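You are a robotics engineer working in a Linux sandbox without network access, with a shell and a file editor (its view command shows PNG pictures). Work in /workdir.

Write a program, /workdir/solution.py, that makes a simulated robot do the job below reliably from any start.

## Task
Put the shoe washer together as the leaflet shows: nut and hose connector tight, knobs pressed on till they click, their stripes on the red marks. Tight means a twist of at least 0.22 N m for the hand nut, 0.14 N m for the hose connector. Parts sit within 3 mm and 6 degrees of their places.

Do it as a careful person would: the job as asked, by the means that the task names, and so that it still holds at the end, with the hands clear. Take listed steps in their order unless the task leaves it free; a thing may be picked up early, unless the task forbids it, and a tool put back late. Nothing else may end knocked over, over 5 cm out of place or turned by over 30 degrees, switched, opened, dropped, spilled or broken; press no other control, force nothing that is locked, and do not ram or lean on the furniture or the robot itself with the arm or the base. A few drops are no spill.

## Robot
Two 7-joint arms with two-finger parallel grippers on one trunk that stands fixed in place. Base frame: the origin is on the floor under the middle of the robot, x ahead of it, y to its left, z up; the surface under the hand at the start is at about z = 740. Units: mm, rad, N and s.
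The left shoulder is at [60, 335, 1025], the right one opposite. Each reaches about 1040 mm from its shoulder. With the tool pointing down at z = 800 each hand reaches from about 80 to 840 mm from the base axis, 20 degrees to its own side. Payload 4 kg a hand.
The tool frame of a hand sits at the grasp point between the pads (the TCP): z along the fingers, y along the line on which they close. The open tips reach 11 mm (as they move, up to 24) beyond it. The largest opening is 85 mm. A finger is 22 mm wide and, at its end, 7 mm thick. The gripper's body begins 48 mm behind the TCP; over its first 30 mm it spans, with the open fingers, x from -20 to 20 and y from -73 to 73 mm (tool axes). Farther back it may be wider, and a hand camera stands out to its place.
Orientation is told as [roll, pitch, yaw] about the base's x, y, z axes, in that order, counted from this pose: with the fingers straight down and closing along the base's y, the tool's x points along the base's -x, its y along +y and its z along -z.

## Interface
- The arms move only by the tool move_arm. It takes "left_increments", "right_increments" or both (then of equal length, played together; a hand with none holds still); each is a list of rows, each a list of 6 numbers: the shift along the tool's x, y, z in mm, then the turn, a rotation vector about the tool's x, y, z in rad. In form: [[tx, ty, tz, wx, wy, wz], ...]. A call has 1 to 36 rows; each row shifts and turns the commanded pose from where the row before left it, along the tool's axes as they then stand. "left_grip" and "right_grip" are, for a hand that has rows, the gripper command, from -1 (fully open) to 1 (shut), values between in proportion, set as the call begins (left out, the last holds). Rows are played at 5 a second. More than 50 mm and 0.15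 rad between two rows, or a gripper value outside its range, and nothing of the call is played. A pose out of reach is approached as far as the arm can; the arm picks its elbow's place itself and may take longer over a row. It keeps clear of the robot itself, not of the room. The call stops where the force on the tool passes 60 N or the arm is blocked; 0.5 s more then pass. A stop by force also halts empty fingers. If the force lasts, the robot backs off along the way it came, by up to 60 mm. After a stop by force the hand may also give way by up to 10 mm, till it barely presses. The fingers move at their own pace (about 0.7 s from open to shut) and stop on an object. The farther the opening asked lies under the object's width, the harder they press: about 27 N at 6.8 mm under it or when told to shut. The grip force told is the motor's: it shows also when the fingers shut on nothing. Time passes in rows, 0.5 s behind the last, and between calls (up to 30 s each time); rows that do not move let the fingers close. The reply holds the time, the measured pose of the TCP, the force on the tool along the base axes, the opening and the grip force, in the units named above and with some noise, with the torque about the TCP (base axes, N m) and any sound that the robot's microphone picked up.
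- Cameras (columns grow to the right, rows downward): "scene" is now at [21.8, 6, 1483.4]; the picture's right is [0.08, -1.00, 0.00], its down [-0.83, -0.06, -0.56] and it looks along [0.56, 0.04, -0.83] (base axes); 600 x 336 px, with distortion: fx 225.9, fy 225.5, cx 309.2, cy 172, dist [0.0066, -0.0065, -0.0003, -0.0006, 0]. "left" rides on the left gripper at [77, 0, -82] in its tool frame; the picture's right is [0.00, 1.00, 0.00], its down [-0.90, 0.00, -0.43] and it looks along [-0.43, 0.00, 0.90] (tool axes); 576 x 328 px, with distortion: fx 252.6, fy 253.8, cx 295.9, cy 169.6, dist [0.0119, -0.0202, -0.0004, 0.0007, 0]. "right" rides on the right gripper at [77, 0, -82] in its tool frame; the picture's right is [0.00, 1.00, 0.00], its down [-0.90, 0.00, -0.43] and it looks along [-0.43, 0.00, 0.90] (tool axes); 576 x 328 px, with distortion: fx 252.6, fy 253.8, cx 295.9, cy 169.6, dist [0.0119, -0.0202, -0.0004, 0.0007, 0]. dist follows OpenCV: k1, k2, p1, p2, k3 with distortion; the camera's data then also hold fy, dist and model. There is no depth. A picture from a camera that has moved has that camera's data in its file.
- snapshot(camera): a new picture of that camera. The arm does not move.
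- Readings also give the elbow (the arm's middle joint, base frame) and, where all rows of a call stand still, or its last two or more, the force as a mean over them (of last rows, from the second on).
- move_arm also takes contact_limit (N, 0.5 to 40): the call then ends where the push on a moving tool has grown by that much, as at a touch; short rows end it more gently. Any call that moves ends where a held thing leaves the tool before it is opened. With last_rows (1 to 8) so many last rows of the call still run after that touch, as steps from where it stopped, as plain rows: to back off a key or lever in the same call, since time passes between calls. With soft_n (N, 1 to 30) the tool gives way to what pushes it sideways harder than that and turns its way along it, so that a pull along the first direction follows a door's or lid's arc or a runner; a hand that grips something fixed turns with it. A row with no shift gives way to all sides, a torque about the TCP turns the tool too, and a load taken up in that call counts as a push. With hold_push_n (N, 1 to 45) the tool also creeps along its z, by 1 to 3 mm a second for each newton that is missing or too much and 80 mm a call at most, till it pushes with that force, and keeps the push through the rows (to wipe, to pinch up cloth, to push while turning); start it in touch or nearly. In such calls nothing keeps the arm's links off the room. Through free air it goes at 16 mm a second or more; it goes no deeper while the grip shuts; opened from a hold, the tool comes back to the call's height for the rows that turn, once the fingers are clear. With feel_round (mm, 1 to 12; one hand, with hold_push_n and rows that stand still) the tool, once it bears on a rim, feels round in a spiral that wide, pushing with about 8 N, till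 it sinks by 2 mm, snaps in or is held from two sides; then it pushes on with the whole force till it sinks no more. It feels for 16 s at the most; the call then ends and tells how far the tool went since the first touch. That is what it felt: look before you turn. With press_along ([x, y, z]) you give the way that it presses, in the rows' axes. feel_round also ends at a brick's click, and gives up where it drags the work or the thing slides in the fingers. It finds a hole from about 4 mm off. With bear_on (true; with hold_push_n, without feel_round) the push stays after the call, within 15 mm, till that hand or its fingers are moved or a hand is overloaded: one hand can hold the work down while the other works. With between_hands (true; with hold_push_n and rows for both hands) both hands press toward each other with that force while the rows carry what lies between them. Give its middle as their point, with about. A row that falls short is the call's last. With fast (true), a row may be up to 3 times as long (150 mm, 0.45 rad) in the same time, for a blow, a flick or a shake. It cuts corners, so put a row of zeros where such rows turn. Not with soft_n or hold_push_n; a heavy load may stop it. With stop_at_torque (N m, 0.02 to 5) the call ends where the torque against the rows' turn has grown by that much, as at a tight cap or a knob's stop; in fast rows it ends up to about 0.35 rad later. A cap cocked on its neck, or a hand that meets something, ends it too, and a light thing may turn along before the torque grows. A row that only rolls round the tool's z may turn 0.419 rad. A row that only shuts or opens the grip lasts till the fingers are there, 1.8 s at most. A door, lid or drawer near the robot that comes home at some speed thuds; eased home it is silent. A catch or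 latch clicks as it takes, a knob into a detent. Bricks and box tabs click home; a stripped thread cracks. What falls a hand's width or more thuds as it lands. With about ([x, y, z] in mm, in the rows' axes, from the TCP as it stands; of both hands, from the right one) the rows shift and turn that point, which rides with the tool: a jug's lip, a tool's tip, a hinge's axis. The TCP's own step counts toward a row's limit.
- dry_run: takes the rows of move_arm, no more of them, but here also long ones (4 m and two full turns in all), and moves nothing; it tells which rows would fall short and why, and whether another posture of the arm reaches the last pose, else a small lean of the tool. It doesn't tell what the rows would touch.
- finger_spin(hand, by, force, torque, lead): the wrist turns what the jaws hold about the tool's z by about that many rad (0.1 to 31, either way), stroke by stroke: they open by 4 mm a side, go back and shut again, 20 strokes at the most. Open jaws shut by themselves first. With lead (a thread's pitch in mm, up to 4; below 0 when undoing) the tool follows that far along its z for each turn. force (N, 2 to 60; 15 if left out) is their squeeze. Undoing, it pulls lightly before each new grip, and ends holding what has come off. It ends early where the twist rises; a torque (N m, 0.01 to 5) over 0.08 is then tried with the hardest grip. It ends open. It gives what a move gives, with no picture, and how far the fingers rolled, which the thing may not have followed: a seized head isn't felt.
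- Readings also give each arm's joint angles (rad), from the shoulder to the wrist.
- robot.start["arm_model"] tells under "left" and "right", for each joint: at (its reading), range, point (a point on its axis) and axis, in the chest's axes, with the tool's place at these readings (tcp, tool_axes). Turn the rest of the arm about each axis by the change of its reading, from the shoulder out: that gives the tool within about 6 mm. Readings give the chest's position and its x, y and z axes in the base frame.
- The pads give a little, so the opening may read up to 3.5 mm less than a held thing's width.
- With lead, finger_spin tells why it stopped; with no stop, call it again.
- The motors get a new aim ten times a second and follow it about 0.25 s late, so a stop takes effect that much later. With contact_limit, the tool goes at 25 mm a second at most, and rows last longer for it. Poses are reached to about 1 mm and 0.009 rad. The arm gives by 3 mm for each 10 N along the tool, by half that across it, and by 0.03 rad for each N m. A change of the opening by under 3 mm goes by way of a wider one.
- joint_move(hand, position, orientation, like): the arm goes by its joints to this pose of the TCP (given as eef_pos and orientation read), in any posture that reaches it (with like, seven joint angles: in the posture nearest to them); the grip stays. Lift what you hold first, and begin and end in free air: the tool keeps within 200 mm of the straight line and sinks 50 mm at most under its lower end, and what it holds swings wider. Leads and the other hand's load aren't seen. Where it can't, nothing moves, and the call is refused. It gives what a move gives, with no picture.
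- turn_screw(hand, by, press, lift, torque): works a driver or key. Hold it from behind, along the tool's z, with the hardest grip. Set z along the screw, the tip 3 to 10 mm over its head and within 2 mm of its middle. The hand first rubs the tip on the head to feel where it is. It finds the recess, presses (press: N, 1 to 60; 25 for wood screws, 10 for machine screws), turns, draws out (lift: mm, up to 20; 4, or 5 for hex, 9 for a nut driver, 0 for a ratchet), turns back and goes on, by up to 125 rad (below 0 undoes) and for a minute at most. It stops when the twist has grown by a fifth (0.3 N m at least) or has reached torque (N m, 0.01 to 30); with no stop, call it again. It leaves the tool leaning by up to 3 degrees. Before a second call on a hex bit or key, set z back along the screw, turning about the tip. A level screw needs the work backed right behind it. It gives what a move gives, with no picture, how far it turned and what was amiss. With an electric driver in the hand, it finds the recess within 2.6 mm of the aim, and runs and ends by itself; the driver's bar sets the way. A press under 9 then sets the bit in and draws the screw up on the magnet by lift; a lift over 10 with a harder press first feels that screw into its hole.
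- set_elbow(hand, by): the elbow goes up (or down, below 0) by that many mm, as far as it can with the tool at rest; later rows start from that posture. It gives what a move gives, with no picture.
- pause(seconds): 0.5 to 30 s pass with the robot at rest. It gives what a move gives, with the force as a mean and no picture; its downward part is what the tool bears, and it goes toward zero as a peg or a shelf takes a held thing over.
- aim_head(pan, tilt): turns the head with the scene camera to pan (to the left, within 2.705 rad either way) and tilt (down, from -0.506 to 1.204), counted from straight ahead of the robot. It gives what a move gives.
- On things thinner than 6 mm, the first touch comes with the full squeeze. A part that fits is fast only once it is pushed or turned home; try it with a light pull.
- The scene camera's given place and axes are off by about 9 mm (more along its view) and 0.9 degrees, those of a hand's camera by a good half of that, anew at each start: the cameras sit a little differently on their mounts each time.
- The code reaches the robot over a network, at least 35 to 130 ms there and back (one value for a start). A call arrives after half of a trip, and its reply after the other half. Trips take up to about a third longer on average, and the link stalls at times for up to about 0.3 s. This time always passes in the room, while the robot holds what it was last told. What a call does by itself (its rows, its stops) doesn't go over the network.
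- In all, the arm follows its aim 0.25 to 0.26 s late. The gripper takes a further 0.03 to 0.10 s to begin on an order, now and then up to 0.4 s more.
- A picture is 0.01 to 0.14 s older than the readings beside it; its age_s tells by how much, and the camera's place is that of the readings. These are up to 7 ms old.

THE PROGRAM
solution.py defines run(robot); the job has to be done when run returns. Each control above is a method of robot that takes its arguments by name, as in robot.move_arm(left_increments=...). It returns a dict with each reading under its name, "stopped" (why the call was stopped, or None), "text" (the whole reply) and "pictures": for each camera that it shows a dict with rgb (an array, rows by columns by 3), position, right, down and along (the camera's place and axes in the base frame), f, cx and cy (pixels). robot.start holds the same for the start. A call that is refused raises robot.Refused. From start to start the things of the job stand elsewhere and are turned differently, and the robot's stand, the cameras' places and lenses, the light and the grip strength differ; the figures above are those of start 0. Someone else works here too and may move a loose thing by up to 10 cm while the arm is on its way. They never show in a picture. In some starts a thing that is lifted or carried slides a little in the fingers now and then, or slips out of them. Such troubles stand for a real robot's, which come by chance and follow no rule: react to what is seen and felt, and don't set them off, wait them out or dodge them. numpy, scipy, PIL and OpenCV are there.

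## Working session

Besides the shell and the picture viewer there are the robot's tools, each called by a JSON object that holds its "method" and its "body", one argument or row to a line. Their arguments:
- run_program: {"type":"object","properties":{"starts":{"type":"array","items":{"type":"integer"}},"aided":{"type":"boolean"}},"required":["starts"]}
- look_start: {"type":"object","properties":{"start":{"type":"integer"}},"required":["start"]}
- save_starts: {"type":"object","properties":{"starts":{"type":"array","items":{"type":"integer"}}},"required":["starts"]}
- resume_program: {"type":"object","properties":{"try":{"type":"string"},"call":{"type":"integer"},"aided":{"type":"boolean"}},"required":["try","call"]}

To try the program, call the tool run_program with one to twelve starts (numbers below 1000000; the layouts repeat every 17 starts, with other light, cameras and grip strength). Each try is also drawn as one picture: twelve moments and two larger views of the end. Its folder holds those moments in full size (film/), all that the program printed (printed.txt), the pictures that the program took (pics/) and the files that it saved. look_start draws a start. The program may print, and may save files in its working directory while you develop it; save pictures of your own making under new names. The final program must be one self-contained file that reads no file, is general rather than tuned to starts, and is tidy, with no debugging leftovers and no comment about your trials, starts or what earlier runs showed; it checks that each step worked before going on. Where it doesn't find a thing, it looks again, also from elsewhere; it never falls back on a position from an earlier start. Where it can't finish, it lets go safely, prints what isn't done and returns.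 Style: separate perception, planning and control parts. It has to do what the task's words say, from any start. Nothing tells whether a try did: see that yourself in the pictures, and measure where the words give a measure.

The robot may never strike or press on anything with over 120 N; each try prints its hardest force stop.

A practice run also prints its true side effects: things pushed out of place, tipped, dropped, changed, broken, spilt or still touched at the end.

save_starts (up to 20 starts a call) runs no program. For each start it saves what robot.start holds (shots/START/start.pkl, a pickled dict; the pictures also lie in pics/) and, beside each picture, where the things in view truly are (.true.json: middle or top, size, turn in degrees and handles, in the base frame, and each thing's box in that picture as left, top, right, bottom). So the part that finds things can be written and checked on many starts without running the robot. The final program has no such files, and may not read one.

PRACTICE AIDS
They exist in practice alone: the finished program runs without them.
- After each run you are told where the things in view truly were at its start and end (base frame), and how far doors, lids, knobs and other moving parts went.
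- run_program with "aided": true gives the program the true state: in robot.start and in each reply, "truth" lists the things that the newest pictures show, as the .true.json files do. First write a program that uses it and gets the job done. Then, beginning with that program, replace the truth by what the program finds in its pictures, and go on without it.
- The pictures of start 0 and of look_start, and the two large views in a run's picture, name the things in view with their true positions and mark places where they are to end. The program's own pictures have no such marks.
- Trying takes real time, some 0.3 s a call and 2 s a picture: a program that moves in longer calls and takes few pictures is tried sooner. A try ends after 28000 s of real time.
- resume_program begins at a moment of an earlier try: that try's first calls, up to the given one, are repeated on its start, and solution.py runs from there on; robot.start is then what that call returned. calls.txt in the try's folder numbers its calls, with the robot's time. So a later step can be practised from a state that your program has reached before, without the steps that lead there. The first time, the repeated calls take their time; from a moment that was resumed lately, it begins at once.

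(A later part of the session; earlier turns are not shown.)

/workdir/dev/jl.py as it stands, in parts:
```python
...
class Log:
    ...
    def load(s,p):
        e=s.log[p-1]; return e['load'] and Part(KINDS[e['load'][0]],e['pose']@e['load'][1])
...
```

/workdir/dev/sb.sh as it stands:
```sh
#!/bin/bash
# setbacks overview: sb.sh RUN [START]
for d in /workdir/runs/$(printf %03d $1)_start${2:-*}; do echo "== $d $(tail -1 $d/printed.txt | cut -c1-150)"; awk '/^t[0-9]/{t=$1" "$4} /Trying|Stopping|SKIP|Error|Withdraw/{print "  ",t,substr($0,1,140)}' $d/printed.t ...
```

```bash
cd /workdir; dev/sb.sh 14; cat runs/014_start2/printed.txt | cut -c1-600 | tail -12; ls runs/014_start2; tail -8 runs/014_start2/calls.txt | cut -c1-400
```

```text
== /workdir/runs/014_start13 The shoe washer is together.
   t321 p35 Trying again: the fingers missed the orange brush ring.
   t912 p61 Trying again: a pose was out of reach.
   t1432 p137 Trying again: the wall brush wasn't where it had been.
   t1458 p142 Trying again: the wall brush wasn't where it had been.
   t1481 p145 Trying again: the wall brush wasn't where it had been.
   t1526 p148 Trying again: the fingers missed the wall brush.
   t1714 p183 Trying again: no wall brush can be gripped.
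   t2245 p282 Trying again: no wall brush was found.
   t2584 p349 Trying again: no wall brush was found.
   t3224 p467 Trying again: no wall brush was found.
   t3702 p553 Trying again: the wall brush wasn't where it had been.
   t3702 p553 t3702 r5360 c2292 p553 SKIP STEP  
== /workdir/runs/014_start15 Not fitted: knob.
   t235 p30 Trying again: the spacer wasn't where it had been.
   t682 p50 Trying again: the wall brush didn't go in.
   t1129 p76 Trying again: no way leads to the part.
   t1129 p76 Trying again: no way leads to the part.
   t1129 p76 Trying again: no way leads to the part.
   t1129 p76 Trying again: no way leads to the part.
   t1129 p76 Trying again: no way leads to the part.
   t1129 p76 Trying again: no way leads to the part.
   t1129 p76 t1129 r2913 c881 p76 SKIP STEP  
   t1229 p81 Trying again: the hose connector didn't draw tight.
== /workdir/runs/014_start16 Not fitted: soap cup.
   t258 p32 Trying again: the spacer wasn't where it had been.
   t289 p35 Trying again: the spacer wasn't where it had been.
   t319 p38 Trying again: the spacer wasn't where it had been.
   t350 p41 Trying again: the spacer wasn't where it had been.
   t381 p44 Trying again: the spacer wasn't where it had been.
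   t381 p44 t381 r518 c183 p44 SKIP STEP  
   t458 p50 Trying again: the spacer wasn't where it had been.
   t489 p53 Trying again: the spacer wasn't where it had been.
   t520 p56 Trying again: the spacer wasn't where it had been.
   t1022 p77 Trying again: a pose was out of reach.
   t1053 p79 Trying again: the wall brush didn't go in.
   t1081 p84 Trying again: the wall brush wasn't where it had been.
   t1142 p90 Trying again: the wall brush wasn't where it had been.
   t1296 p102 Trying again: the lint filter wasn't where it had been.
   t1312 p105 Trying again: the lint filter wasn't where it had been.
   t1327 p108 Trying again: the lint filter wasn't where it had been.
   t1487 p117 Trying again: the knob didn't go in.
   t1548 p125 Trying again: the soap cup wasn't where it had been.
   t1560 p128 Trying again: the soap cup wasn't where it had been.
   t1573 p131 Trying again: the soap cup wasn't where it had been.
   t1585 p134 Trying again: the soap cup wasn't where it had been.
   t1598 p137 Trying again: the soap cup wasn't where it had been.
   t1598 p137 t1598 r3456 c894 p137 SKIP STEP  
== /workdir/runs/014_start2 Not fitted: wash disc, black brush ring, spacer, orange brush ring, spacer, yellow brush ring, hand nut, wall brush, wall brush, wall brush, wall brus
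   t121 p19 Stopping: a pose was out of reach.
== /workdir/runs/014_start6 Not fitted: knob, knob.
   t233 p29 Trying again: the fingers missed the black brush ring.
   t303 p33 Trying again: the spacer left the fingers.
   t1113 p78 Trying again: a pose was out of reach.
   t1154 p82 Trying again: a pose was out of reach.
   t1191 p86 Trying again: a pose was out of reach.
   t1234 p90 Trying again: a pose was out of reach.
   t1235 p90 Trying again: a pose was out of reach.
   t1326 p105 Trying again: a pose was out of reach.
   t1330 p105 Trying again: the knob left the fingers.
   t1330 p105 t1330 r2905 c746 p105 SKIP STEP  
== /workdir/runs/014_start9 The shoe washer is together.
   t662 p48 Trying again: the wall brush didn't go in.
t45 r56 c18 p3 calibrated @[377.6, -63.1, 740.0] yaw -3.7 lean 0 share=0.97
t104 r137 c57 p15 calibrated @[377.4, -62.8, 740.0] yaw -3.6 lean 0 share=0.95
t121 r162 c71 p19 STOP @[601.5, -366.9, 1081.7] yaw 90.0 lean 155 text=time: 121.0 left_eef_pos: [314.3, 544.9, 1155.1] left_orientation: [-0.002, 0.197, -3.136] left_ft_force: [-0.7, -0.5, -0.4] left_wrist_torque: [0.0, 0.01, 0.0] left_opening: 85.3 left_grasp_force: 0.0 left_joint angles: [0.229, -0.147, 0.915, 1.609, -0.007, 1.468, 0.686] left_elbow: [9.5, 349.9, 14
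Stopping: a pose was out of reach.
Not fitted: wash disc, black brush ring, spacer, orange brush ring, spacer, yellow brush ring, hand nut, wall brush, wall brush, wall brush, wall brush, wall brush, wall brush, lint filter, lint filter, knob, knob, soap cup, hose connector.
calls.txt
film
film.png
log.pkl
pics
printed.txt
solution.py
64 115.2 s snapshot
65 115.4 s dry_run
66 118.1 s move_arm
67 118.2 s snapshot
68 118.5 s dry_run
69 121.0 s move_arm
70 121.1 s dry_run
71 125.5 s move_arm
```

```bash
cd /workdir; grep -h -E "dry run" runs/014_*/printed.txt | sed -E 's/^t[0-9]+ r[0-9]+ c[0-9]+ p[0-9]+ //' | cut -c1-420 | awk '!s[substr($0,1,40)]++' | head -40; grep -c "dry run" runs/014_*/printed.txt
```

```text
dry run @[513.9, -42.7, 1014.1] yaw -90.0 lean 177 text=left hand would fall short: row 9, 10, 12, 13, 14, 15, 16, 17 (row 9: joint 1 at its end (1 is at the shoulder); short by 3.0 mm and 0.035 rad; another posture of the arm reaches the last pose)
dry run @[542.8, -34.9, 1014.1] yaw -60.0 lean 177 text=left hand would fall short: row 6, 7, 8, 9, 10, 11, 12 (row 6: joint 1 at its end (1 is at the shoulder); short by 6.0 mm and 0.035 rad; another posture of the arm reaches the last pose)
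dry run @[479.7, -72.7, 997.7] yaw -12.9 lean 142 text=left hand would fall short: row 15, 16, 17, 18, 19, 20, 21, 22, 23, 24, 25, 26, 27, 31 (row 15: joint 1 at its end (1 is at the shoulder); short by 11.0 mm and 0.07 rad; another posture of the arm reaches the last pose)
dry run @[496.8, -95.5, 985.9] yaw -62.1 lean 154 text=left hand would fall short: row 10, 11, 12, 13, 14, 15, 16, 17, 18, 21, 22 (row 10: joint 1 at its end (1 is at the shoulder); short by 15.0 mm and 0.122 rad; another posture of the arm reaches the last pose)
dry run @[484.3, -106.3, 1095.0] yaw -37.6 lean 154 text=left hand would fall short: row 9, 10, 11, 12, 13, 14, 15, 16, 17 (row 9: joint 1 at its end (1 is at the shoulder); short by 16.0 mm and 0.07 rad; another posture of the arm reaches the last pose)
dry run @[494.4, -47.6, 1061.2] yaw -92.1 lean 154 text=left hand would fall short: row 11, 12, 13, 14, 15, 16, 17 (row 11: joint 1 at its end (1 is at the shoulder); short by 7.0 mm and 0.052 rad; another posture of the arm reaches the last pose)
dry run @[485.4, -25.8, 1056.4] yaw 64.7 lean 141 text=left hand would fall short: row 10, 11, 12, 13, 14, 15, 16, 17, 18 (row 10: joint 1 at its end (1 is at the shoulder); short by 12.0 mm and 0.07 rad; another posture of the arm reaches the last pose)
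dry run @[468.3, 3.8, 1056.4] yaw -4.7 lean 141 text=left hand would fall short: row 18, 19, 20, 21, 22 (row 18: joint 1 at its end (1 is at the shoulder); short by 6.0 mm and 0.07 rad; another posture of the arm reaches the last pose)
dry run @[534.9, -85.8, 1045.2] yaw -37.6 lean 154 text=left hand would fall short: row 3, 4, 5, 6, 7, 8, 9 (row 3: joint 1 at its end (1 is at the shoulder); short by 18.0 mm and 0.07 rad; another posture of the arm reaches the last pose)
dry run @[476.1, -54.2, 1045.2] yaw -67.6 lean 154 text=left hand would fall short: row 4, 5, 6, 7, 8, 9, 10 (row 4: joint 1 at its end (1 is at the shoulder); short by 6.0 mm and 0.052 rad; another posture of the arm reaches the last pose)
dry run @[492.5, -51.0, 1051.2] yaw -93.2 lean 166 text=left hand would fall short: row 8, 9, 10, 11, 12, 13, 14, 15, 17 (row 8: joint 1 at its end (1 is at the shoulder); short by 4.0 mm and 0.052 rad; another posture of the arm reaches the last pose)
dry run @[461.1, -80.2, 1028.8] yaw -16.4 lean 134 text=left hand would fall short: row 4, 5, 6, 7, 8, 9, 10, 11, 12, 13 (row 4: joint 1 at its end (1 is at the shoulder); short by 8.0 mm and 0.035 rad; another posture of the arm reaches the last pose)
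dry run @[608.8, 52.9, 1072.2] yaw -30.0 lean 169 text=left hand would fall short: row 9 (row 9: joint 1 at its end (1 is at the shoulder); short by 4.0 mm and 0.017 rad; another posture of the arm reaches the last pose)
dry run @[515.0, 13.9, 1069.0] yaw -63.2 lean 166 text=left hand would fall short: row 7, 8, 9 (row 7: joint 1 at its end (1 is at the shoulder); short by 8.0 mm and 0.052 rad; another posture of the arm reaches the last pose)
dry run @[515.0, -38.8, 1051.2] yaw -63.2 lean 166 text=left hand would fall short: row 6, 7, 8, 9, 10 (row 6: joint 1 at its end (1 is at the shoulder); short by 4.0 mm and 0.017 rad; another posture of the arm reaches the last pose)
dry run @[460.1, -14.9, 1051.2] yaw -93.2 lean 166 text=left hand would fall short: row 12, 13, 14, 15, 16 (row 12: joint 1 at its end (1 is at the shoulder); short by 4.0 mm and 0.035 rad; another posture of the arm reaches the last pose)
dry run @[502.4, -49.8, 1045.2] yaw -37.6 lean 154 text=left hand would fall short: row 6, 7, 8, 9, 10, 11 (row 6: joint 1 at its end (1 is at the shoulder); short by 16.0 mm and 0.052 rad; another posture of the arm reaches the last pose)
dry run @[532.1, -34.8, 1053.4] yaw -90.0 lean 177 text=left hand would fall short: row 4, 5, 6, 7, 8, 9 (row 4: joint 1 at its end (1 is at the shoulder); short by 5.0 mm and 0.035 rad; another posture of the arm reaches the last pose)
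dry run @[568.7, 46.2, 1071.1] yaw -87.6 lean 165 text=left hand would fall short: row 8 (row 8: joint 1 at its end (1 is at the shoulder); short by 5.0 mm and 0.017 rad; another posture of the arm reaches the last pose)
dry run @[539.1, 29.1, 1071.1] yaw -32.4 lean 165 text=left hand would fall short: row 15 (row 15: joint 1 at its end (1 is at the shoulder); short by 5.0 mm and 0.087 rad; another posture of the arm reaches the last pose)
dry run @[191.7, -771.9, 1113.1] yaw -120.0 lean 160 text=right hand would fall short: row 11, 12, 13, 14, 15, 16, 17, 18, 19, 20 (row 11: joint 1 at its end (1 is at the shoulder); short by 17.0 mm and 0.052 rad; another posture of the arm reaches the last pose)
dry run @[160.1, -767.4, 1100.9] yaw -68.6 lean 142 text=right hand would fall short: row 21, 22, 23, 24, 25, 26, 27, 28, 29, 30, 31, 32, 33, 35 (row 21: joint 1 at its end (1 is at the shoulder); short by 22.0 mm and 0.052 rad; another posture of the arm reaches the last pose)
dry run @[308.6, -550.0, 768.4] yaw 55.1 lean 166 text=right hand would fall short: row 15, 16, 17, 18, 19, 20 (row 15: joint 1 at its end (1 is at the shoulder); short by 4.0 mm and 0.0 rad; another posture of the arm reaches the last pose)
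dry run @[309.6, -550.5, 768.4] yaw -109.9 lean 166 text=right hand would fall short: row 26, 27, 28, 29, 30, 31, 32, 33, 34, 35, 36 (row 26: joint 1 at its end (1 is at the shoulder); short by 7.0 mm and 0.017 rad; another posture of the arm reaches the last pose)
dry run @[311.8, -550.7, 768.4] yaw -79.9 lean 166 text=right hand would fall short: row 20, 21, 22, 23, 24, 25, 26, 27, 28, 29 (row 20: joint 1 at its end (1 is at the shoulder); short by 10.0 mm and 0.017 rad; another posture of the arm reaches the last pose)
dry run @[313.9, -549.7, 768.4] yaw -49.9 lean 166 text=right hand would fall short: row 23, 24, 25, 26, 27, 28, 29 (row 23: joint 1 at its end (1 is at the shoulder); short by 6.0 mm and 0.017 rad; another posture of the arm reaches the last pose)
dry run @[304.8, -551.7, 768.8] yaw -139.9 lean 153 text=right hand would fall short: row 16, 17, 18, 19, 20, 21, 22, 23 (row 16: joint 1 at its end (1 is at the shoulder); short by 8.0 mm and 0.035 rad; another posture of the arm reaches the last pose)
dry run @[310.7, -550.7, 768.4] yaw 85.1 lean 166 text=right hand would fall short: row 18, 19, 20, 21, 22, 23 (row 18: joint 1, 7 at its end (1 is at the shoulder); short by 17.0 mm and 0.052 rad; another posture of the arm reaches the last pose)
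dry run @[710.0, 688.8, 1068.0] yaw 22.9 lean 145 text=left hand would fall short: row 4, 5, 6 (row 4: joint 1 at its end (1 is at the shoulder); short by 15.0 mm and 0.017 rad; another posture of the arm reaches the last pose)
dry run @[705.4, 705.4, 1072.2] yaw -6.7 lean 151 text=left hand would fall short: row 4, 5, 6, 7, 8, 9, 10, 11 (row 4: joint 1 at its end (1 is at the shoulder); short by 5.0 mm and 0.017 rad; another posture of the arm reaches the last pose)
dry run @[722.5, 676.7, 1064.9] yaw 55.3 lean 141 text=left hand would fall short: row 11, 13 (row 11: joint 1 at its end (1 is at the shoulder); short by 4.0 mm and 0.017 rad; another posture of the arm reaches the last pose)
dry run @[638.2, 760.6, 1068.0] yaw 67.1 lean 145 text=left hand would fall short: row 4, 5, 6, 7, 8 (row 4: joint 1 at its end (1 is at the shoulder); short by 28.0 mm and 0.07 rad; another posture of the arm reaches the last pose)
dry run @[663.3, 717.2, 1068.0] yaw -7.1 lean 145 text=left hand would fall short: row 7, 8, 9, 10, 11, 12, 13, 15 (row 7: joint 1 at its end (1 is at the shoulder); short by 17.0 mm and 0.052 rad; another posture of the arm reaches the last pose)
dry run @[522.5, 760.6, 1082.9] yaw 60.0 lean 154 text=left hand would fall short: row 6, 7, 8, 9, 10, 11 (row 6: joint 1 at its end (1 is at the shoulder); short by 39.0 mm and 0.07 rad; another posture of the arm reaches the last pose)
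dry run @[510.0, 773.1, 1082.9] yaw 30.0 lean 154 text=left hand would fall short: row 5, 6, 7, 8, 9, 10 (row 5: joint 1 at its end (1 is at the shoulder); short by 36.0 mm and 0.0 rad; another posture of the arm reaches the last pose)
dry run @[583.9, 730.4, 1076.4] yaw 25.2 lean 158 text=left hand would fall short: row 4, 5, 6, 7, 8 (row 4: joint 1 at its end (1 is at the shoulder); short by 41.0 mm and 0.052 rad; another posture of the arm reaches the last pose)
dry run @[332.5, 760.6, 1082.9] yaw 60.0 lean 154 text=left hand would fall short: row 5, 6, 7, 8, 9 (row 5: joint 1 at its end (1 is at the shoulder); short by 20.0 mm and 0.052 rad; another posture of the arm reaches the last pose)
dry run @[366.7, 760.6, 1082.9] yaw 120.0 lean 154 text=left hand would fall short: row 9, 11, 12, 13, 14, 15, 16, 18, 19, 20, 21 (row 9: joint 1 at its end (1 is at the shoulder); short by 7.0 mm and 0.052 rad; another posture of the arm reaches the last pose)
dry run @[379.2, 773.1, 1082.9] yaw 150.0 lean 154 text=left hand would fall short: row 8, 9, 10, 11, 12, 13, 14, 15, 16, 17, 18, 19, 20, 22, 23, 24, 25, 28 (row 8: joint 1 at its end (1 is at the shoulder); short by 8.0 mm and 0.087 rad; another posture of the arm reaches the last pose)
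dry run @[320.0, 807.3, 1082.9] yaw -30.0 lean 154 text=left hand would fall short: row 6, 7, 8, 9, 10, 11, 12, 13, 14, 15, 16, 17, 18, 19, 20, 21, 22, 23, 25 (row 6: joint 1 at its end (1 is at the shoulder); short by 9.0 mm and 0.017 rad; another posture of the arm reaches the last pose)
runs/014_start13/printed.txt:200
runs/014_start15/printed.txt:274
runs/014_start16/printed.txt:40
runs/014_start2/printed.txt:0
runs/014_start6/printed.txt:0
runs/014_start9/printed.txt:12
```

```bash
cd /workdir; grep -E "STOP" runs/014_*/printed.txt | cut -c1-130 | head -40; python3 - <<'E'
import pickle,numpy as np
np.set_printoptions(precision=3,suppress=True,linewidth=160)
s=pickle.load(open('/workdir/shots/0/start.pkl','rb'))
for side in ('left','right'):
    m=s['arm_model'][side]
    for k,v in m.items(): print(side,k,np.array(v))
print([k for k in s])
E
```

```text
runs/014_start13/printed.txt:t912 r2022 c463 p61 STOP @[564.1, 57.8, 1171.2] yaw -44.7 lean 166 text=time: 911.5 left_eef_pos: [56
runs/014_start16/printed.txt:t1022 r2184 c508 p77 STOP @[599.9, 176.5, 1174.7] yaw 32.5 lean 154 text=time: 1022.4 left_eef_pos: [
runs/014_start2/printed.txt:t121 r162 c71 p19 STOP @[601.5, -366.9, 1081.7] yaw 90.0 lean 155 text=time: 121.0 left_eef_pos: [314.
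runs/014_start6/printed.txt:t303 r431 c161 p33 STOP @[399.4, 206.0, 996.5] yaw 111.2 lean 180 text=time: 303.4 left_eef_pos: [399.
runs/014_start6/printed.txt:t1113 r2538 c596 p78 STOP @[593.1, 102.6, 1027.9] yaw -118.8 lean 178 text=time: 1113.4 left_eef_pos: 
runs/014_start6/printed.txt:t1154 r2608 c625 p82 STOP @[591.0, 104.3, 1021.2] yaw -102.2 lean 177 text=time: 1153.9 left_eef_pos: 
runs/014_start6/printed.txt:t1191 r2675 c651 p86 STOP @[590.6, 102.5, 1020.3] yaw -90.7 lean 179 text=time: 1191.0 left_eef_pos: [
runs/014_start6/printed.txt:t1228 r2740 c677 p90 STOP @[590.7, 103.4, 1015.0] yaw -101.5 lean 178 text=time: 1228.0 left_eef_pos: 
runs/014_start6/printed.txt:t1234 r2753 c682 p90 STOP @[592.3, 106.2, 1014.6] yaw -100.7 lean 177 text=time: 1234.0 left_eef_pos: 
runs/014_start6/printed.txt:t1235 r2756 c683 p90 STOP @[593.3, 108.0, 1024.3] yaw -100.2 lean 177 text=time: 1235.2 left_eef_pos: 
runs/014_start6/printed.txt:t1326 r2900 c744 p105 STOP @[589.6, 102.9, 1025.1] yaw -14.0 lean 179 text=time: 1326.4 left_eef_pos: 
runs/014_start6/printed.txt:t1330 r2905 c746 p105 STOP @[548.4, 390.0, 984.8] yaw 14.2 lean 177 text=time: 1329.7 left_eef_pos: [5
left at [-0.067  0.267 -0.638  1.444  0.158  1.483  2.574]
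left range [[-3.054  3.054]
 [-2.199  2.199]
 [-3.054  3.054]
 [ 0.035  2.531]
 [-3.054  3.054]
 [-2.042  2.042]
 [-3.054  3.054]]
left point [[  60.   330.  -128.4]
 [  59.6  335.4    0. ]
 [ 114.6  345.4  202.9]
 [ 166.7  343.8  406.9]
 [ 338.4  226.9  389.5]
 [ 427.3  170.   380.2]
 [ 427.2  169.9  212.7]]
left axis [[ 0.     0.    -1.   ]
 [-0.067  0.998  0.   ]
 [ 0.263  0.018  0.965]
 [ 0.519  0.84  -0.157]
 [ 0.84  -0.535 -0.088]
 [ 0.537  0.843  0.   ]
 [ 0.    -0.    -1.   ]]
left slides [False False False False False False False]
left tcp [427.2 169.9  70.7]
left tool_axes [[-1.  0.  0.]
 [ 0.  1. -0.]
 [ 0. -0. -1.]]
right at [-0.381  0.229 -0.926  1.382  0.182  1.618  2.618]
right range [[-3.054  3.054]
 [-2.199  2.199]
 [-3.054  3.054]
 [ 0.035  2.531]
 [-3.054  3.054]
 [-2.042  2.042]
 [-3.054  3.054]]
right point [[  60.  -330.  -128.4]
 [  58.  -335.     0. ]
 [  99.9 -358.7  204.9]
 [ 141.1 -371.   410.9]
 [ 318.2 -261.6  422.3]
 [ 409.8 -208.6  427.4]
 [ 409.9 -208.3  260. ]]
right axis [[ 0.     0.     1.   ]
 [ 0.372  0.928  0.   ]
 [-0.211  0.084 -0.974]
 [-0.499  0.848  0.181]
 [-0.865 -0.499 -0.049]
 [-0.5    0.866  0.   ]
 [-0.001 -0.001  1.   ]]
right slides [False False False False False False False]
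right tcp [ 410.1 -208.1  117.9]
right tool_axes [[-1.     0.001 -0.001]
 [ 0.001  1.     0.001]
 [ 0.001  0.001 -1.   ]]
['stopped', 'text', 'time', 'left_eef_pos', 'left_orientation', 'left_ft_force', 'left_wrist_torque', 'left_opening', 'left_grasp_force', 'left_joint angles', 'left_elbow', 'right_eef_pos', 'right_orientation', 'right_ft_force', 'right_wrist_torque', 'right_opening', 'right_grasp_force', 'right_joint angles', 'right_elbow', 'chest position', 'chest axes', 'head pan, tilt', 'pictures', 'arm_model']
```

```bash
cd /workdir; grep -E "STOP" runs/014_*/printed.txt | sed -E 's/left_ft_force.*left_joint/left_joint/; s/text=time: [0-9.]+//' | cut -c1-300; cat runs/014_start6/pics/$(ls runs/014_start6/pics | grep json | tail -1) | head -c 900; echo; grep -n -A8 "def reading" src/70_hand.py | head -3; ls dev
```

```text
runs/014_start13/printed.txt:t912 r2022 c463 p61 STOP @[564.1, 57.8, 1171.2] yaw -44.7 lean 166  left_eef_pos: [564.1, 57.8, 1171.2] left_orientation: [0.004, 0.246, 2.362] left_joint angles: [3.061, -0.756, 1.662, 0.878, 0.881, 1.758, -0.131] left_elbow: [344.4, 339.5, 13
runs/014_start16/printed.txt:t1022 r2184 c508 p77 STOP @[599.9, 176.5, 1174.7] yaw 32.5 lean 154  left_eef_pos: [599.9, 176.5, 1174.7] left_orientation: [-0.047, 0.445, -2.575] left_joint angles: [3.06, -0.757, 1.646, 0.977, 1.309, 1.955, -1.407] left_elbow: [344.4, 342.
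runs/014_start2/printed.txt:t121 r162 c71 p19 STOP @[601.5, -366.9, 1081.7] yaw 90.0 lean 155  left_eef_pos: [314.3, 544.9, 1155.1] left_orientation: [-0.002, 0.197, -3.136] left_joint angles: [0.229, -0.147, 0.915, 1.609, -0.007, 1.468, 0.686] left_elbow: [9.5, 349.9, 14
runs/014_start6/printed.txt:t303 r431 c161 p33 STOP @[399.4, 206.0, 996.5] yaw 111.2 lean 180  left_eef_pos: [399.4, 206.0, 996.5] left_orientation: [0.002, 0.0, -1.201] left_joint angles: [0.323, 0.182, -0.028, 1.826, 0.007, 1.133, -2.295] left_elbow: [134.0, 308.1, 1440
runs/014_start6/printed.txt:t1113 r2538 c596 p78 STOP @[593.1, 102.6, 1027.9] yaw -118.8 lean 178  left_eef_pos: [593.1, 102.6, 1027.9] left_orientation: [-0.018, -0.028, 1.068] left_joint angles: [3.06, -1.068, 1.501, 0.997, 1.204, 1.887, 1.087] left_elbow: [426.7, 347.5, 
runs/014_start6/printed.txt:t1154 r2608 c625 p82 STOP @[591.0, 104.3, 1021.2] yaw -102.2 lean 177  left_eef_pos: [591.0, 104.3, 1021.2] left_orientation: [-0.028, -0.044, 1.358] left_joint angles: [3.056, -1.035, 1.588, 1.023, 1.145, 1.838, 0.803] left_elbow: [417.0, 345.8
runs/014_start6/printed.txt:t1191 r2675 c651 p86 STOP @[590.6, 102.5, 1020.3] yaw -90.7 lean 179  left_eef_pos: [590.6, 102.5, 1020.3] left_orientation: [-0.007, -0.021, 1.559] left_joint angles: [3.061, -1.016, 1.653, 0.991, 1.073, 1.817, 0.637] left_elbow: [414.7, 347.4, 1
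runs/014_start6/printed.txt:t1228 r2740 c677 p90 STOP @[590.7, 103.4, 1015.0] yaw -101.5 lean 178  left_eef_pos: [590.7, 103.4, 1015.0] left_orientation: [-0.005, -0.035, 1.37] left_joint angles: [3.063, -1.019, 1.658, 1.007, 1.084, 1.81, 0.817] left_elbow: [414.3, 342.8, 
runs/014_start6/printed.txt:t1234 r2753 c682 p90 STOP @[592.3, 106.2, 1014.6] yaw -100.7 lean 177  left_eef_pos: [592.3, 106.2, 1014.6] left_orientation: [-0.016, -0.049, 1.384] left_joint angles: [3.061, -1.012, 1.669, 1.016, 1.089, 1.803, 0.803] left_elbow: [410.3, 344.3,
runs/014_start6/printed.txt:t1235 r2756 c683 p90 STOP @[593.3, 108.0, 1024.3] yaw -100.2 lean 177  left_eef_pos: [593.3, 108.0, 1024.3] left_orientation: [-0.019, -0.04, 1.393] left_joint angles: [3.06, -1.002, 1.663, 0.997, 1.082, 1.815, 0.81] left_elbow: [411.5, 343.4, 125
runs/014_start6/printed.txt:t1326 r2900 c744 p105 STOP @[589.6, 102.9, 1025.1] yaw -14.0 lean 179  left_eef_pos: [589.6, 102.9, 1025.1] left_orientation: [0.005, -0.014, 2.897] left_joint angles: [3.058, -1.042, 1.588, 0.963, 1.1, 1.857, -0.7] left_elbow: [419.4, 349.4, 124
runs/014_start6/printed.txt:t1330 r2905 c746 p105 STOP @[548.4, 390.0, 984.8] yaw 14.2 lean 177  left_eef_pos: [548.4, 390.0, 984.8] left_orientation: [0.012, -0.051, -2.893] left_joint angles: [2.327, -1.011, 1.55, 1.395, 0.974, 1.705, -0.869] left_elbow: [313.0, 580.7, 1
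{"position": [301.8, 1.3, 1262.1], "right": [0.0017, -1.0, 0.0019], "down": [-0.8798, -0.0024, -0.4752], "along": [0.4752, -0.0009, -0.8798], "f": 252.6, "cx": 295.9, "cy": 169.6, "fy": 253.8, "dist": [0.0119, -0.0202, -0.0004, 0.0007, 0], "model": "radial", "age_s": 0.025}
20:        def reading(name):
21-            return np.array(reply[f"{self.side}_{name}"], float)
22-
a.pkl
b.pkl
ba.py
c1.py
c2.py
c3.py
c4.py
c5.py
c6.py
c7.py
c8.py
cal.pkl
cal004.npy
cal005r.npy
col.pkl
col.py
d1.py
d2.py
d3.py
debug.py
ds.py
dv.py
e1.py
e2.py
e3.py
e4.py
ed.py
f1.py
f2.py
f3.py
f4.py
f5.py
fake.py
fur.pkl
g1.py
g2.py
jl.py
log.pkl
m1.py
m2.py
m3.py
m4.py
mounts0.pkl
o1.txt
o2.txt
p1.py
p2.py
p3.py
parts.pkl
pb2.py
probe_base.py
s1.py
sb.sh
sheet.py
sol.py
t.py
t1.py
t2.py
t3.py
t4.py
t5.py
washer.pkl
zoom.py
```

```bash
cd /workdir; grep -v -E "washer  share|found |dry run|HEARD" runs/014_start6/printed.txt | sed -n '/^t10[5-9][0-9] /,$p' | cut -c1-200 | head -50
```

```text
t1051 r2387 c559 p73 grip  blocked=False opening=23.00 width=23.00 F=[-0.15 -0.14 -0.04] M=[0.01 0.01 0.00] off=[-0.10 0.07 -0.23 -0.22 -0.06 -0.28]
t1062 r2404 c565 p74 held lint filter  share=0.69 slip=[0.02 -0.17 -0.10 0.49 -0.18 -0.43] doubt=[0.05 0.22 0.25 0.10 0.10 0.39] slant=14.04 drop=0.00 w=23.00
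t1069 r2413 c570 p74 lower  to=133.60 at=133.71 touched=False F=[0.17 0.12 -0.21] M=[-0.04 -0.02 0.01] off=[-0.26 -7.44 133.71 0.14 0.00 -11.70]
t1072 r2424 c571 p74 laid  F=[-1.15 0.53 0.24] M=[0.12 0.16 -0.01]
t1073 r2432 c572 p74 lower  to=123.60 at=123.63 touched=False F=[-0.74 0.96 -0.27] M=[0.21 0.19 -0.01] off=[-0.85 1.78 123.63 0.03 0.02 0.16]
t1075 r2448 c573 p74 lower  to=98.60 at=98.59 touched=False F=[0.29 -1.02 -0.38] M=[-0.14 -0.03 0.07] off=[-0.57 0.97 98.59 0.32 0.18 0.12]
t1080 r2484 c574 p74 lower  to=-3 at=1.11 touched=True F=[-0.50 -0.50 1.00] M=[-0.03 -0.01 -0.01] off=[-0.50 0.94 1.11 0.14 0.13 0.13]
t1084 r2492 c577 p75 seated lint filter  share=0.69 overlap=0.72 views=0.96 error=[-0.66 0.26 -0.54 1.12]
t1096 r2505 c581 p75 plan knob @[525.8, 286.3, 766.6] yaw -88.3 lean 180 side=left cost=0.37 slant=0.00 opening=54.00 seat=[190.00 100.00 235.00] way=click
t1096 r2507 c582 p76 confirm knob @[526.0, 286.0, 740.0] yaw 31.0 lean 0 share=0.89 overlap=0.92 views=1.00 moved=[0.00 -0.35 0.00 -0.00 0.00 -0.66]
t1103 r2516 c587 p76 grip  blocked=False opening=34.50 width=32 F=[-0.17 -0.01 0.10] M=[0.00 0.01 0.01] off=[0.90 0.58 -0.88 -0.17 -0.28 -0.07]
t1110 r2532 c592 p77 held knob  share=0.82 slip=[0.01 0.21 -0.94 -0.25 4.32 1.10] doubt=[0.05 0.15 0.20 0.42 0.47 0.96] slant=0.26 drop=0.00 w=34.50
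t1112 r2537 c595 p78 held knob  share=0.82 slip=[-0.00 0.03 -0.09 -0.00 0.09 0.22] doubt=[0.05 0.11 0.16 0.26 0.35 0.83] slant=1.91 drop=0.00 w=34.50
t1113 r2538 c596 p78 STOP @[593.1, 102.6, 1027.9] yaw -118.8 lean 178 text=time: 1113.4 left_eef_pos: [593.1, 102.6, 1027.9] left_orientation: [-0.018, -0.028, 1.068] left_ft_force: [-0.1, 0.8, -0.2] 
Trying again: a pose was out of reach.
t1120 r2549 c599 p79 held knob  share=0.77 slip=[-0.00 -0.00 -0.12 -0.07 0.47 -0.45] doubt=[0.05 0.12 0.14 0.26 0.34 0.87] slant=4.70 drop=0.00 w=34.50
t1126 r2559 c604 p79 lower  to=-10 at=1.72 touched=True F=[0.90 1.10 0.00] M=[-0.02 0.01 0.00] off=[0.43 -0.27 1.72 -0.01 -0.18 -0.20]
t1132 r2566 c608 p79 plan knob @[435.4, 565.3, 766.6] yaw -60.0 lean 180 side=left cost=0.37 slant=0.00 opening=54.00 seat=[190.00 100.00 235.00] way=click
t1132 r2568 c609 p80 confirm knob @[435.1, 566.8, 740.0] yaw 47.7 lean 0 share=0.80 overlap=0.90 views=1.00 moved=[0.84 1.33 -0.02 -0.00 -0.00 2.71]
t1142 r2579 c616 p80 grip  blocked=False opening=33.90 width=32 F=[0.07 -0.06 0.25] M=[0.01 0.01 -0.05] off=[0.07 0.23 -0.28 -0.11 -0.23 -0.29]
t1150 r2599 c621 p81 held knob  share=0.75 slip=[-0.06 -0.20 -1.16 -1.14 4.80 2.91] doubt=[0.24 0.15 0.35 0.44 0.46 1.16] slant=0.49 drop=0.00 w=32.50
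t1153 r2605 c624 p82 held knob  share=0.75 slip=[-0.01 0.09 -0.20 -0.04 -0.08 0.39] doubt=[0.05 0.11 0.15 0.26 0.34 0.98] slant=2.21 drop=0.00 w=32.50
t1154 r2608 c625 p82 STOP @[591.0, 104.3, 1021.2] yaw -102.2 lean 177 text=time: 1153.9 left_eef_pos: [591.0, 104.3, 1021.2] left_orientation: [-0.028, -0.044, 1.358] left_ft_force: [0.7, 0.0, -0.5] l
Trying again: a pose was out of reach.
t1160 r2625 c628 p83 held knob  share=0.70 slip=[0.02 -0.21 0.12 0.02 0.45 0.04] doubt=[0.05 0.14 0.14 0.26 0.35 1.10] slant=5.21 drop=0.00 w=32.50
t1166 r2635 c632 p83 lower  to=-10 at=2.83 touched=True F=[-1.30 -0.40 0.20] M=[-0.01 -0.03 0.00] off=[-0.44 0.47 2.83 0.25 0.08 -0.28]
t1171 r2641 c636 p83 plan knob @[435.4, 565.3, 766.6] yaw -60.0 lean 180 side=left cost=0.37 slant=0.00 opening=54.00 seat=[190.00 100.00 235.00] way=click
t1171 r2643 c637 p84 confirm knob @[433.1, 565.5, 740.0] yaw 23.5 lean 0 share=0.72 overlap=0.88 views=1.00 moved=[-1.51 1.81 -0.02 -0.00 -0.00 -21.43]
t1179 r2652 c642 p84 grip  blocked=False opening=33.70 width=32 F=[0.07 -0.13 0.01] M=[0.01 0.01 0.01] off=[0.54 -0.58 -0.28 -0.00 -0.00 -0.05]
t1188 r2668 c647 p85 held knob  share=0.74 slip=[-0.44 0.40 -1.31 0.22 5.17 -2.67] doubt=[0.24 0.15 0.32 0.43 0.43 1.05] slant=0.24 drop=0.00 w=33.70
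t1190 r2673 c650 p86 held knob  share=0.76 slip=[0.01 0.12 0.14 -0.02 0.00 -0.41] doubt=[0.05 0.10 0.15 0.25 0.33 0.91] slant=0.44 drop=0.00 w=33.70
t1191 r2675 c651 p86 STOP @[590.6, 102.5, 1020.3] yaw -90.7 lean 179 text=time: 1191.0 left_eef_pos: [590.6, 102.5, 1020.3] left_orientation: [-0.007, -0.021, 1.559] left_ft_force: [0.8, -0.3, 0.6] le
Trying again: a pose was out of reach.
t1197 r2688 c654 p87 held knob  share=0.83 slip=[-0.01 -0.16 -0.15 -0.02 0.02 -1.19] doubt=[0.05 0.11 0.12 0.25 0.33 0.91] slant=5.30 drop=0.00 w=33.70
t1202 r2694 c657 p87 lower  to=-10 at=1.53 touched=True F=[-0.60 0.10 0.40] M=[-0.01 0.00 -0.01] off=[-0.64 -0.72 1.53 -0.23 -0.15 -0.12]
t1207 r2702 c661 p87 plan knob @[525.4, 565.2, 766.6] yaw -60.0 lean 180 side=left cost=0.37 slant=0.00 opening=54.00 seat=[190.00 100.00 235.00] way=click
t1207 r2704 c662 p88 confirm knob @[524.0, 565.7, 740.0] yaw 48.7 lean 0 share=0.82 overlap=0.89 views=1.00 moved=[-0.64 1.31 -0.02 -0.00 -0.00 3.73]
t1215 r2713 c667 p88 grip  blocked=False opening=33.90 width=32 F=[0.25 0.06 -0.02] M=[0.01 0.04 -0.02] off=[-0.46 0.32 0.52 -0.00 -0.11 -0.13]
t1224 r2731 c672 p89 held knob  share=0.82 slip=[0.03 0.17 -0.79 -0.06 2.93 2.81] doubt=[0.05 0.13 0.23 0.40 0.57 1.13] slant=0.11 drop=0.00 w=33.90
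t1226 r2736 c675 p90 held knob  share=0.79 slip=[0.00 -0.05 -0.16 0.02 0.14 0.44] doubt=[0.05 0.10 0.17 0.25 0.39 0.93] slant=1.49 drop=0.00 w=33.90
t1228 r2740 c677 p90 STOP @[590.7, 103.4, 1015.0] yaw -101.5 lean 178 text=time: 1228.0 left_eef_pos: [590.7, 103.4, 1015.0] left_orientation: [-0.005, -0.035, 1.37] left_ft_force: [0.5, 0.1, 0.1] lef
t1232 r2750 c680 p90 lower  to=-3 at=9.52 touched=True F=[-1.00 -0.50 0.10] M=[-0.05 -0.05 -0.05] off=[2.53 4.08 9.52 -0.51 -0.57 1.00]
t1234 r2753 c682 p90 STOP @[592.3, 106.2, 1014.6] yaw -100.7 lean 177 text=time: 1234.0 left_eef_pos: [592.3, 106.2, 1014.6] left_orientation: [-0.016, -0.049, 1.384] left_ft_force: [1.3, -0.2, -0.7] 
Trying again: a pose was out of reach.
t1235 r2756 c683 p90 STOP @[593.3, 108.0, 1024.3] yaw -100.2 lean 177 text=time: 1235.2 left_eef_pos: [593.3, 108.0, 1024.3] left_orientation: [-0.019, -0.04, 1.393] left_ft_force: [-0.6, -0.2, -0.4] 
Trying again: a pose was out of reach.
t1241 r2770 c686 p91 held knob  share=0.79 slip=[-4.29 -0.54 -2.12 -0.68 17.15 5.20] doubt=[0.27 0.15 0.35 0.47 0.36 1.19] slant=3.50 drop=0.00 w=31.80
t1246 r2779 c688 p91 SEARCH  missing=[knob] place=[593.30 108.00 1024.30]
t1246 r2780 c688 p91 SEARCH  missing=[knob] place=[593.30 108.00 1024.30]
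t1268 r2808 c698 p93 SEARCH  missing=[knob] place=[593.30 108.00 1024.30]
```

```bash
cd /workdir; grep -h -E "confirm|reassess" runs/014_start16/printed.txt | sed -E 's/ r[0-9]+ c[0-9]+//; s/yaw//; s/ lean/ l/' | cut -c1-170 | head -70
```

```text
t148 p24 confirm wash disc @[430.0, 322.7, 740.0]  -90.2 l 0 share=0.97 overlap=0.89 views=0.96 moved=[0.83 0.16 0.00 0.00 -0.00 0.43]
t191 p27 confirm black brush ring @[548.4, -187.8, 740.0]  -82.6 l 0 share=1.00 overlap=0.91 views=1.00 moved=[-0.00 -0.06 0.00 0.00 -0.00 1.78]
t240 p30 confirm spacer @[551.5, 272.3, 740.0]  163.0 l 0 share=0.99 overlap=0.38 views=1.00 moved=[0.26 0.30 0.00 0.00 0.00 6.63]
t258 p32 reassess spacer @[552.1, 271.9, 740.0]  138.5 l 0 share=0.99 overlap=0.82 moved=[0.66 0.31]
t271 p33 confirm spacer @[552.0, 272.0, 740.0]  115.1 l 0 share=0.96 overlap=0.38 views=1.00 moved=[0.22 -0.02 -0.00 0.00 -0.00 -23.28]
t289 p35 reassess spacer @[552.3, 272.0, 740.0]  128.9 l 0 share=0.99 overlap=0.82 moved=[0.25 0.17]
t303 p36 confirm spacer @[552.0, 272.0, 740.0]  115.1 l 0 share=0.99 overlap=0.50 views=1.00 moved=[0.25 0.23 -0.00 0.00 -0.00 -13.81]
t319 p38 reassess spacer @[552.1, 272.1, 740.0]  29.9 l 0 share=0.99 overlap=0.83 moved=[0.29 1.73]
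t332 p39 confirm spacer @[551.8, 272.1, 740.0]  15.8 l 0 share=0.98 overlap=0.49 views=1.00 moved=[-0.21 0.12 -0.00 -0.00 0.00 -14.04]
t350 p41 reassess spacer @[552.2, 272.1, 740.0]  2.9 l 0 share=1.00 overlap=0.83 moved=[0.13 0.47]
t364 p42 confirm spacer @[551.9, 272.1, 740.0]  -19.5 l 0 share=0.98 overlap=0.46 views=1.00 moved=[-0.25 0.03 -0.00 0.00 0.00 -22.22]
t381 p44 reassess spacer @[552.3, 272.2, 740.0]  -13.8 l 0 share=0.98 overlap=0.83 moved=[0.14 0.29]
t393 p45 confirm orange brush ring @[757.6, -254.0, 740.0]  78.0 l 0 share=1.00 overlap=0.84 views=1.00 moved=[0.16 -0.86 0.00 -0.00 -0.00 2.23]
t440 p48 confirm spacer @[552.0, 272.1, 740.0]  -32.6 l 0 share=0.98 overlap=0.41 views=1.00 moved=[-0.28 -0.15 -0.00 -0.00 0.00 -18.71]
t458 p50 reassess spacer @[552.3, 272.0, 740.0]  -26.1 l 0 share=0.99 overlap=0.82 moved=[0.14 0.21]
t471 p51 confirm spacer @[552.0, 272.2, 740.0]  -37.4 l 0 share=0.98 overlap=0.48 views=1.00 moved=[-0.31 -0.01 -0.00 -0.00 0.00 -11.28]
t489 p53 reassess spacer @[552.2, 272.1, 740.0]  -25.8 l 0 share=0.99 overlap=0.83 moved=[0.15 0.00]
t502 p54 confirm spacer @[551.9, 272.2, 740.0]  -42.7 l 0 share=0.95 overlap=0.47 views=1.00 moved=[-0.26 -0.07 -0.00 -0.00 0.00 -16.79]
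t520 p56 reassess spacer @[552.2, 272.1, 740.0]  74.0 l 0 share=1.00 overlap=0.83 moved=[0.01 1.74]
t528 p57 confirm spacer @[769.8, 380.5, 740.0]  -167.8 l 0 share=0.92 overlap=0.66 views=1.00 moved=[-0.44 0.05 0.00 0.00 -0.00 1.09]
t568 p62 confirm yellow brush ring @[425.1, -178.9, 740.0]  90.5 l 0 share=1.00 overlap=0.89 views=1.00 moved=[-0.32 -0.50 0.00 -0.00 0.00 -1.62]
t605 p65 confirm hand nut @[534.6, 552.8, 740.0]  37.9 l 0 share=0.97 overlap=0.91 views=1.00 moved=[-0.60 -0.27 0.00 0.00 0.00 0.75]
t818 p68 confirm wall brush @[367.9, -421.7, 740.0]  -29.9 l 0 share=0.76 overlap=0.87 views=1.00 moved=[0.31 1.64 0.00 0.00 0.00 -2.67]
t883 p71 confirm wall brush @[634.6, 260.3, 740.0]  67.9 l 1 share=0.74 overlap=0.82 views=1.00 moved=[-1.17 2.77 0.02 0.02 0.05 -6.09]
t936 p74 confirm wall brush @[391.0, -289.8, 740.0]  167.5 l 0 share=0.95 overlap=0.92 views=1.00 moved=[0.13 -0.91 0.00 0.00 0.00 2.47]
t1001 p77 confirm wall brush @[649.1, 537.2, 740.0]  -116.7 l 0 share=0.77 overlap=0.82 views=1.00 moved=[1.46 -0.57 -0.00 -0.00 0.00 1.75]
t1042 p79 confirm wall brush @[722.6, 268.8, 740.0]  -121.2 l 0 share=0.71 overlap=0.81 views=1.00 moved=[0.41 0.60 0.00 -0.00 0.00 1.14]
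t1072 p82 confirm wall brush @[616.8, 613.8, 740.0]  -39.8 l 0 share=0.31 overlap=0.46 views=1.00 moved=[1.28 -1.02 -0.01 0.00 0.00 5.17]
t1081 p84 reassess wall brush @[621.3, 620.2, 740.0]  -44.0 l 0 share=0.80 overlap=0.86 moved=[6.77 0.02]
t1085 p85 confirm wall brush @[621.4, 620.0, 740.0]  -44.1 l 0 share=0.69 overlap=0.86 views=1.00 moved=[0.23 -0.06 -0.00 0.00 0.00 -0.13]
t1132 p88 confirm wall brush @[705.3, 290.4, 740.0]  -134.8 l 0 share=0.44 overlap=0.36 views=1.00 moved=[-2.89 -4.36 -0.02 0.00 -0.00 0.23]
t1142 p90 reassess wall brush @[712.7, 281.0, 740.0]  -132.4 l 0 share=0.87 overlap=0.88 moved=[7.75 0.04]
t1146 p91 confirm wall brush @[712.6, 280.8, 740.0]  -132.6 l 0 share=0.60 overlap=0.84 views=1.00 moved=[0.24 0.06 -0.00 0.00 -0.00 -0.21]
t1195 p94 confirm wall brush @[445.9, -427.9, 740.0]  -173.6 l 0 share=0.82 overlap=0.89 views=1.00 moved=[-0.19 -0.21 -0.00 0.00 0.00 1.48]
t1238 p97 confirm lint filter @[731.3, -149.5, 740.0]  114.3 l 0 share=0.82 overlap=0.82 views=1.00 moved=[-0.20 0.13 0.00 -0.00 0.00 -0.21]
t1285 p100 confirm lint filter @[732.2, 488.8, 740.0]  -34.9 l 0 share=0.76 overlap=0.50 views=1.00 moved=[0.77 1.05 0.00 0.00 -0.00 3.32]
t1296 p102 reassess lint filter @[731.9, 489.0, 740.0]  -35.8 l 0 share=0.90 overlap=0.92 moved=[1.09 0.04]
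t1300 p103 confirm lint filter @[731.9, 489.0, 740.0]  -35.6 l 0 share=0.61 overlap=0.48 views=1.00 moved=[0.02 0.07 -0.00 0.00 -0.00 0.19]
t1312 p105 reassess lint filter @[731.7, 488.9, 740.0]  -35.7 l 0 share=0.84 overlap=0.92 moved=[0.22 0.00]
t1316 p106 confirm lint filter @[731.7, 488.9, 740.0]  -35.8 l 0 share=0.66 overlap=0.45 views=1.00 moved=[0.02 -0.01 -0.00 0.00 -0.00 -0.09]
t1327 p108 reassess lint filter @[731.9, 489.2, 740.0]  -35.4 l 0 share=0.85 overlap=0.93 moved=[0.35 0.01]
t1331 p109 confirm lint filter @[731.9, 489.1, 740.0]  -35.4 l 0 share=0.58 overlap=0.54 views=1.00 moved=[-0.00 -0.03 -0.00 0.00 -0.00 -0.05]
t1378 p112 confirm knob @[631.4, 361.6, 740.0]  147.6 l 0 share=0.89 overlap=0.86 views=1.00 moved=[0.08 0.75 -0.00 -0.00 -0.00 -5.15]
t1464 p116 confirm knob @[614.6, -288.5, 740.0]  -170.1 l 0 share=0.73 overlap=0.88 views=1.00 moved=[0.53 0.47 0.00 0.00 -0.00 0.09]
t1505 p119 confirm knob @[858.8, -285.0, 740.0]  -49.4 l 0 share=0.79 overlap=0.88 views=1.00 moved=[2.28 2.10 -0.04 0.00 0.00 -4.36]
t1541 p123 confirm soap cup @[648.6, -157.3, 740.0]  147.8 l 0 share=1.00 overlap=0.47 views=1.00 moved=[0.15 -0.43 0.00 -0.00 0.00 -0.36]
t1548 p125 reassess soap cup @[648.5, -157.5, 740.0]  147.8 l 0 share=0.94 overlap=0.62 moved=[0.25 0.01]
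t1553 p126 confirm soap cup @[648.5, -157.4, 740.0]  147.9 l 0 share=0.99 overlap=0.48 views=1.00 moved=[-0.02 -0.06 -0.00 -0.00 -0.00 0.11]
t1560 p128 reassess soap cup @[648.5, -157.4, 740.0]  -122.1 l 0 share=0.95 overlap=0.64 moved=[0.03 1.57]
t1566 p129 confirm soap cup @[648.6, -157.4, 740.0]  -122.1 l 0 share=1.00 overlap=0.48 views=1.00 moved=[-0.12 0.08 0.00 -0.00 -0.00 0.06]
t1573 p131 reassess soap cup @[648.6, -157.4, 740.0]  147.9 l 0 share=0.96 overlap=0.62 moved=[0.12 1.57]
t1578 p132 confirm soap cup @[648.6, -157.3, 740.0]  148.0 l 0 share=0.98 overlap=0.47 views=1.00 moved=[0.06 -0.05 -0.00 -0.00 -0.00 0.10]
t1585 p134 reassess soap cup @[648.4, -157.6, 740.0]  147.9 l 0 share=0.95 overlap=0.63 moved=[0.25 0.00]
t1591 p135 confirm soap cup @[648.5, -157.5, 740.0]  147.9 l 0 share=1.00 overlap=0.48 views=1.00 moved=[-0.09 -0.12 0.00 -0.00 -0.00 -0.03]
t1598 p137 reassess soap cup @[648.4, -157.5, 740.0]  -122.1 l 0 share=0.96 overlap=0.64 moved=[0.11 1.57]
t1610 p138 confirm hose connector @[479.7, -282.1, 740.0]  -9.1 l 0 share=0.98 overlap=0.91 views=1.00 moved=[0.35 -0.63 0.00 -0.00 -0.00 12.28]
```

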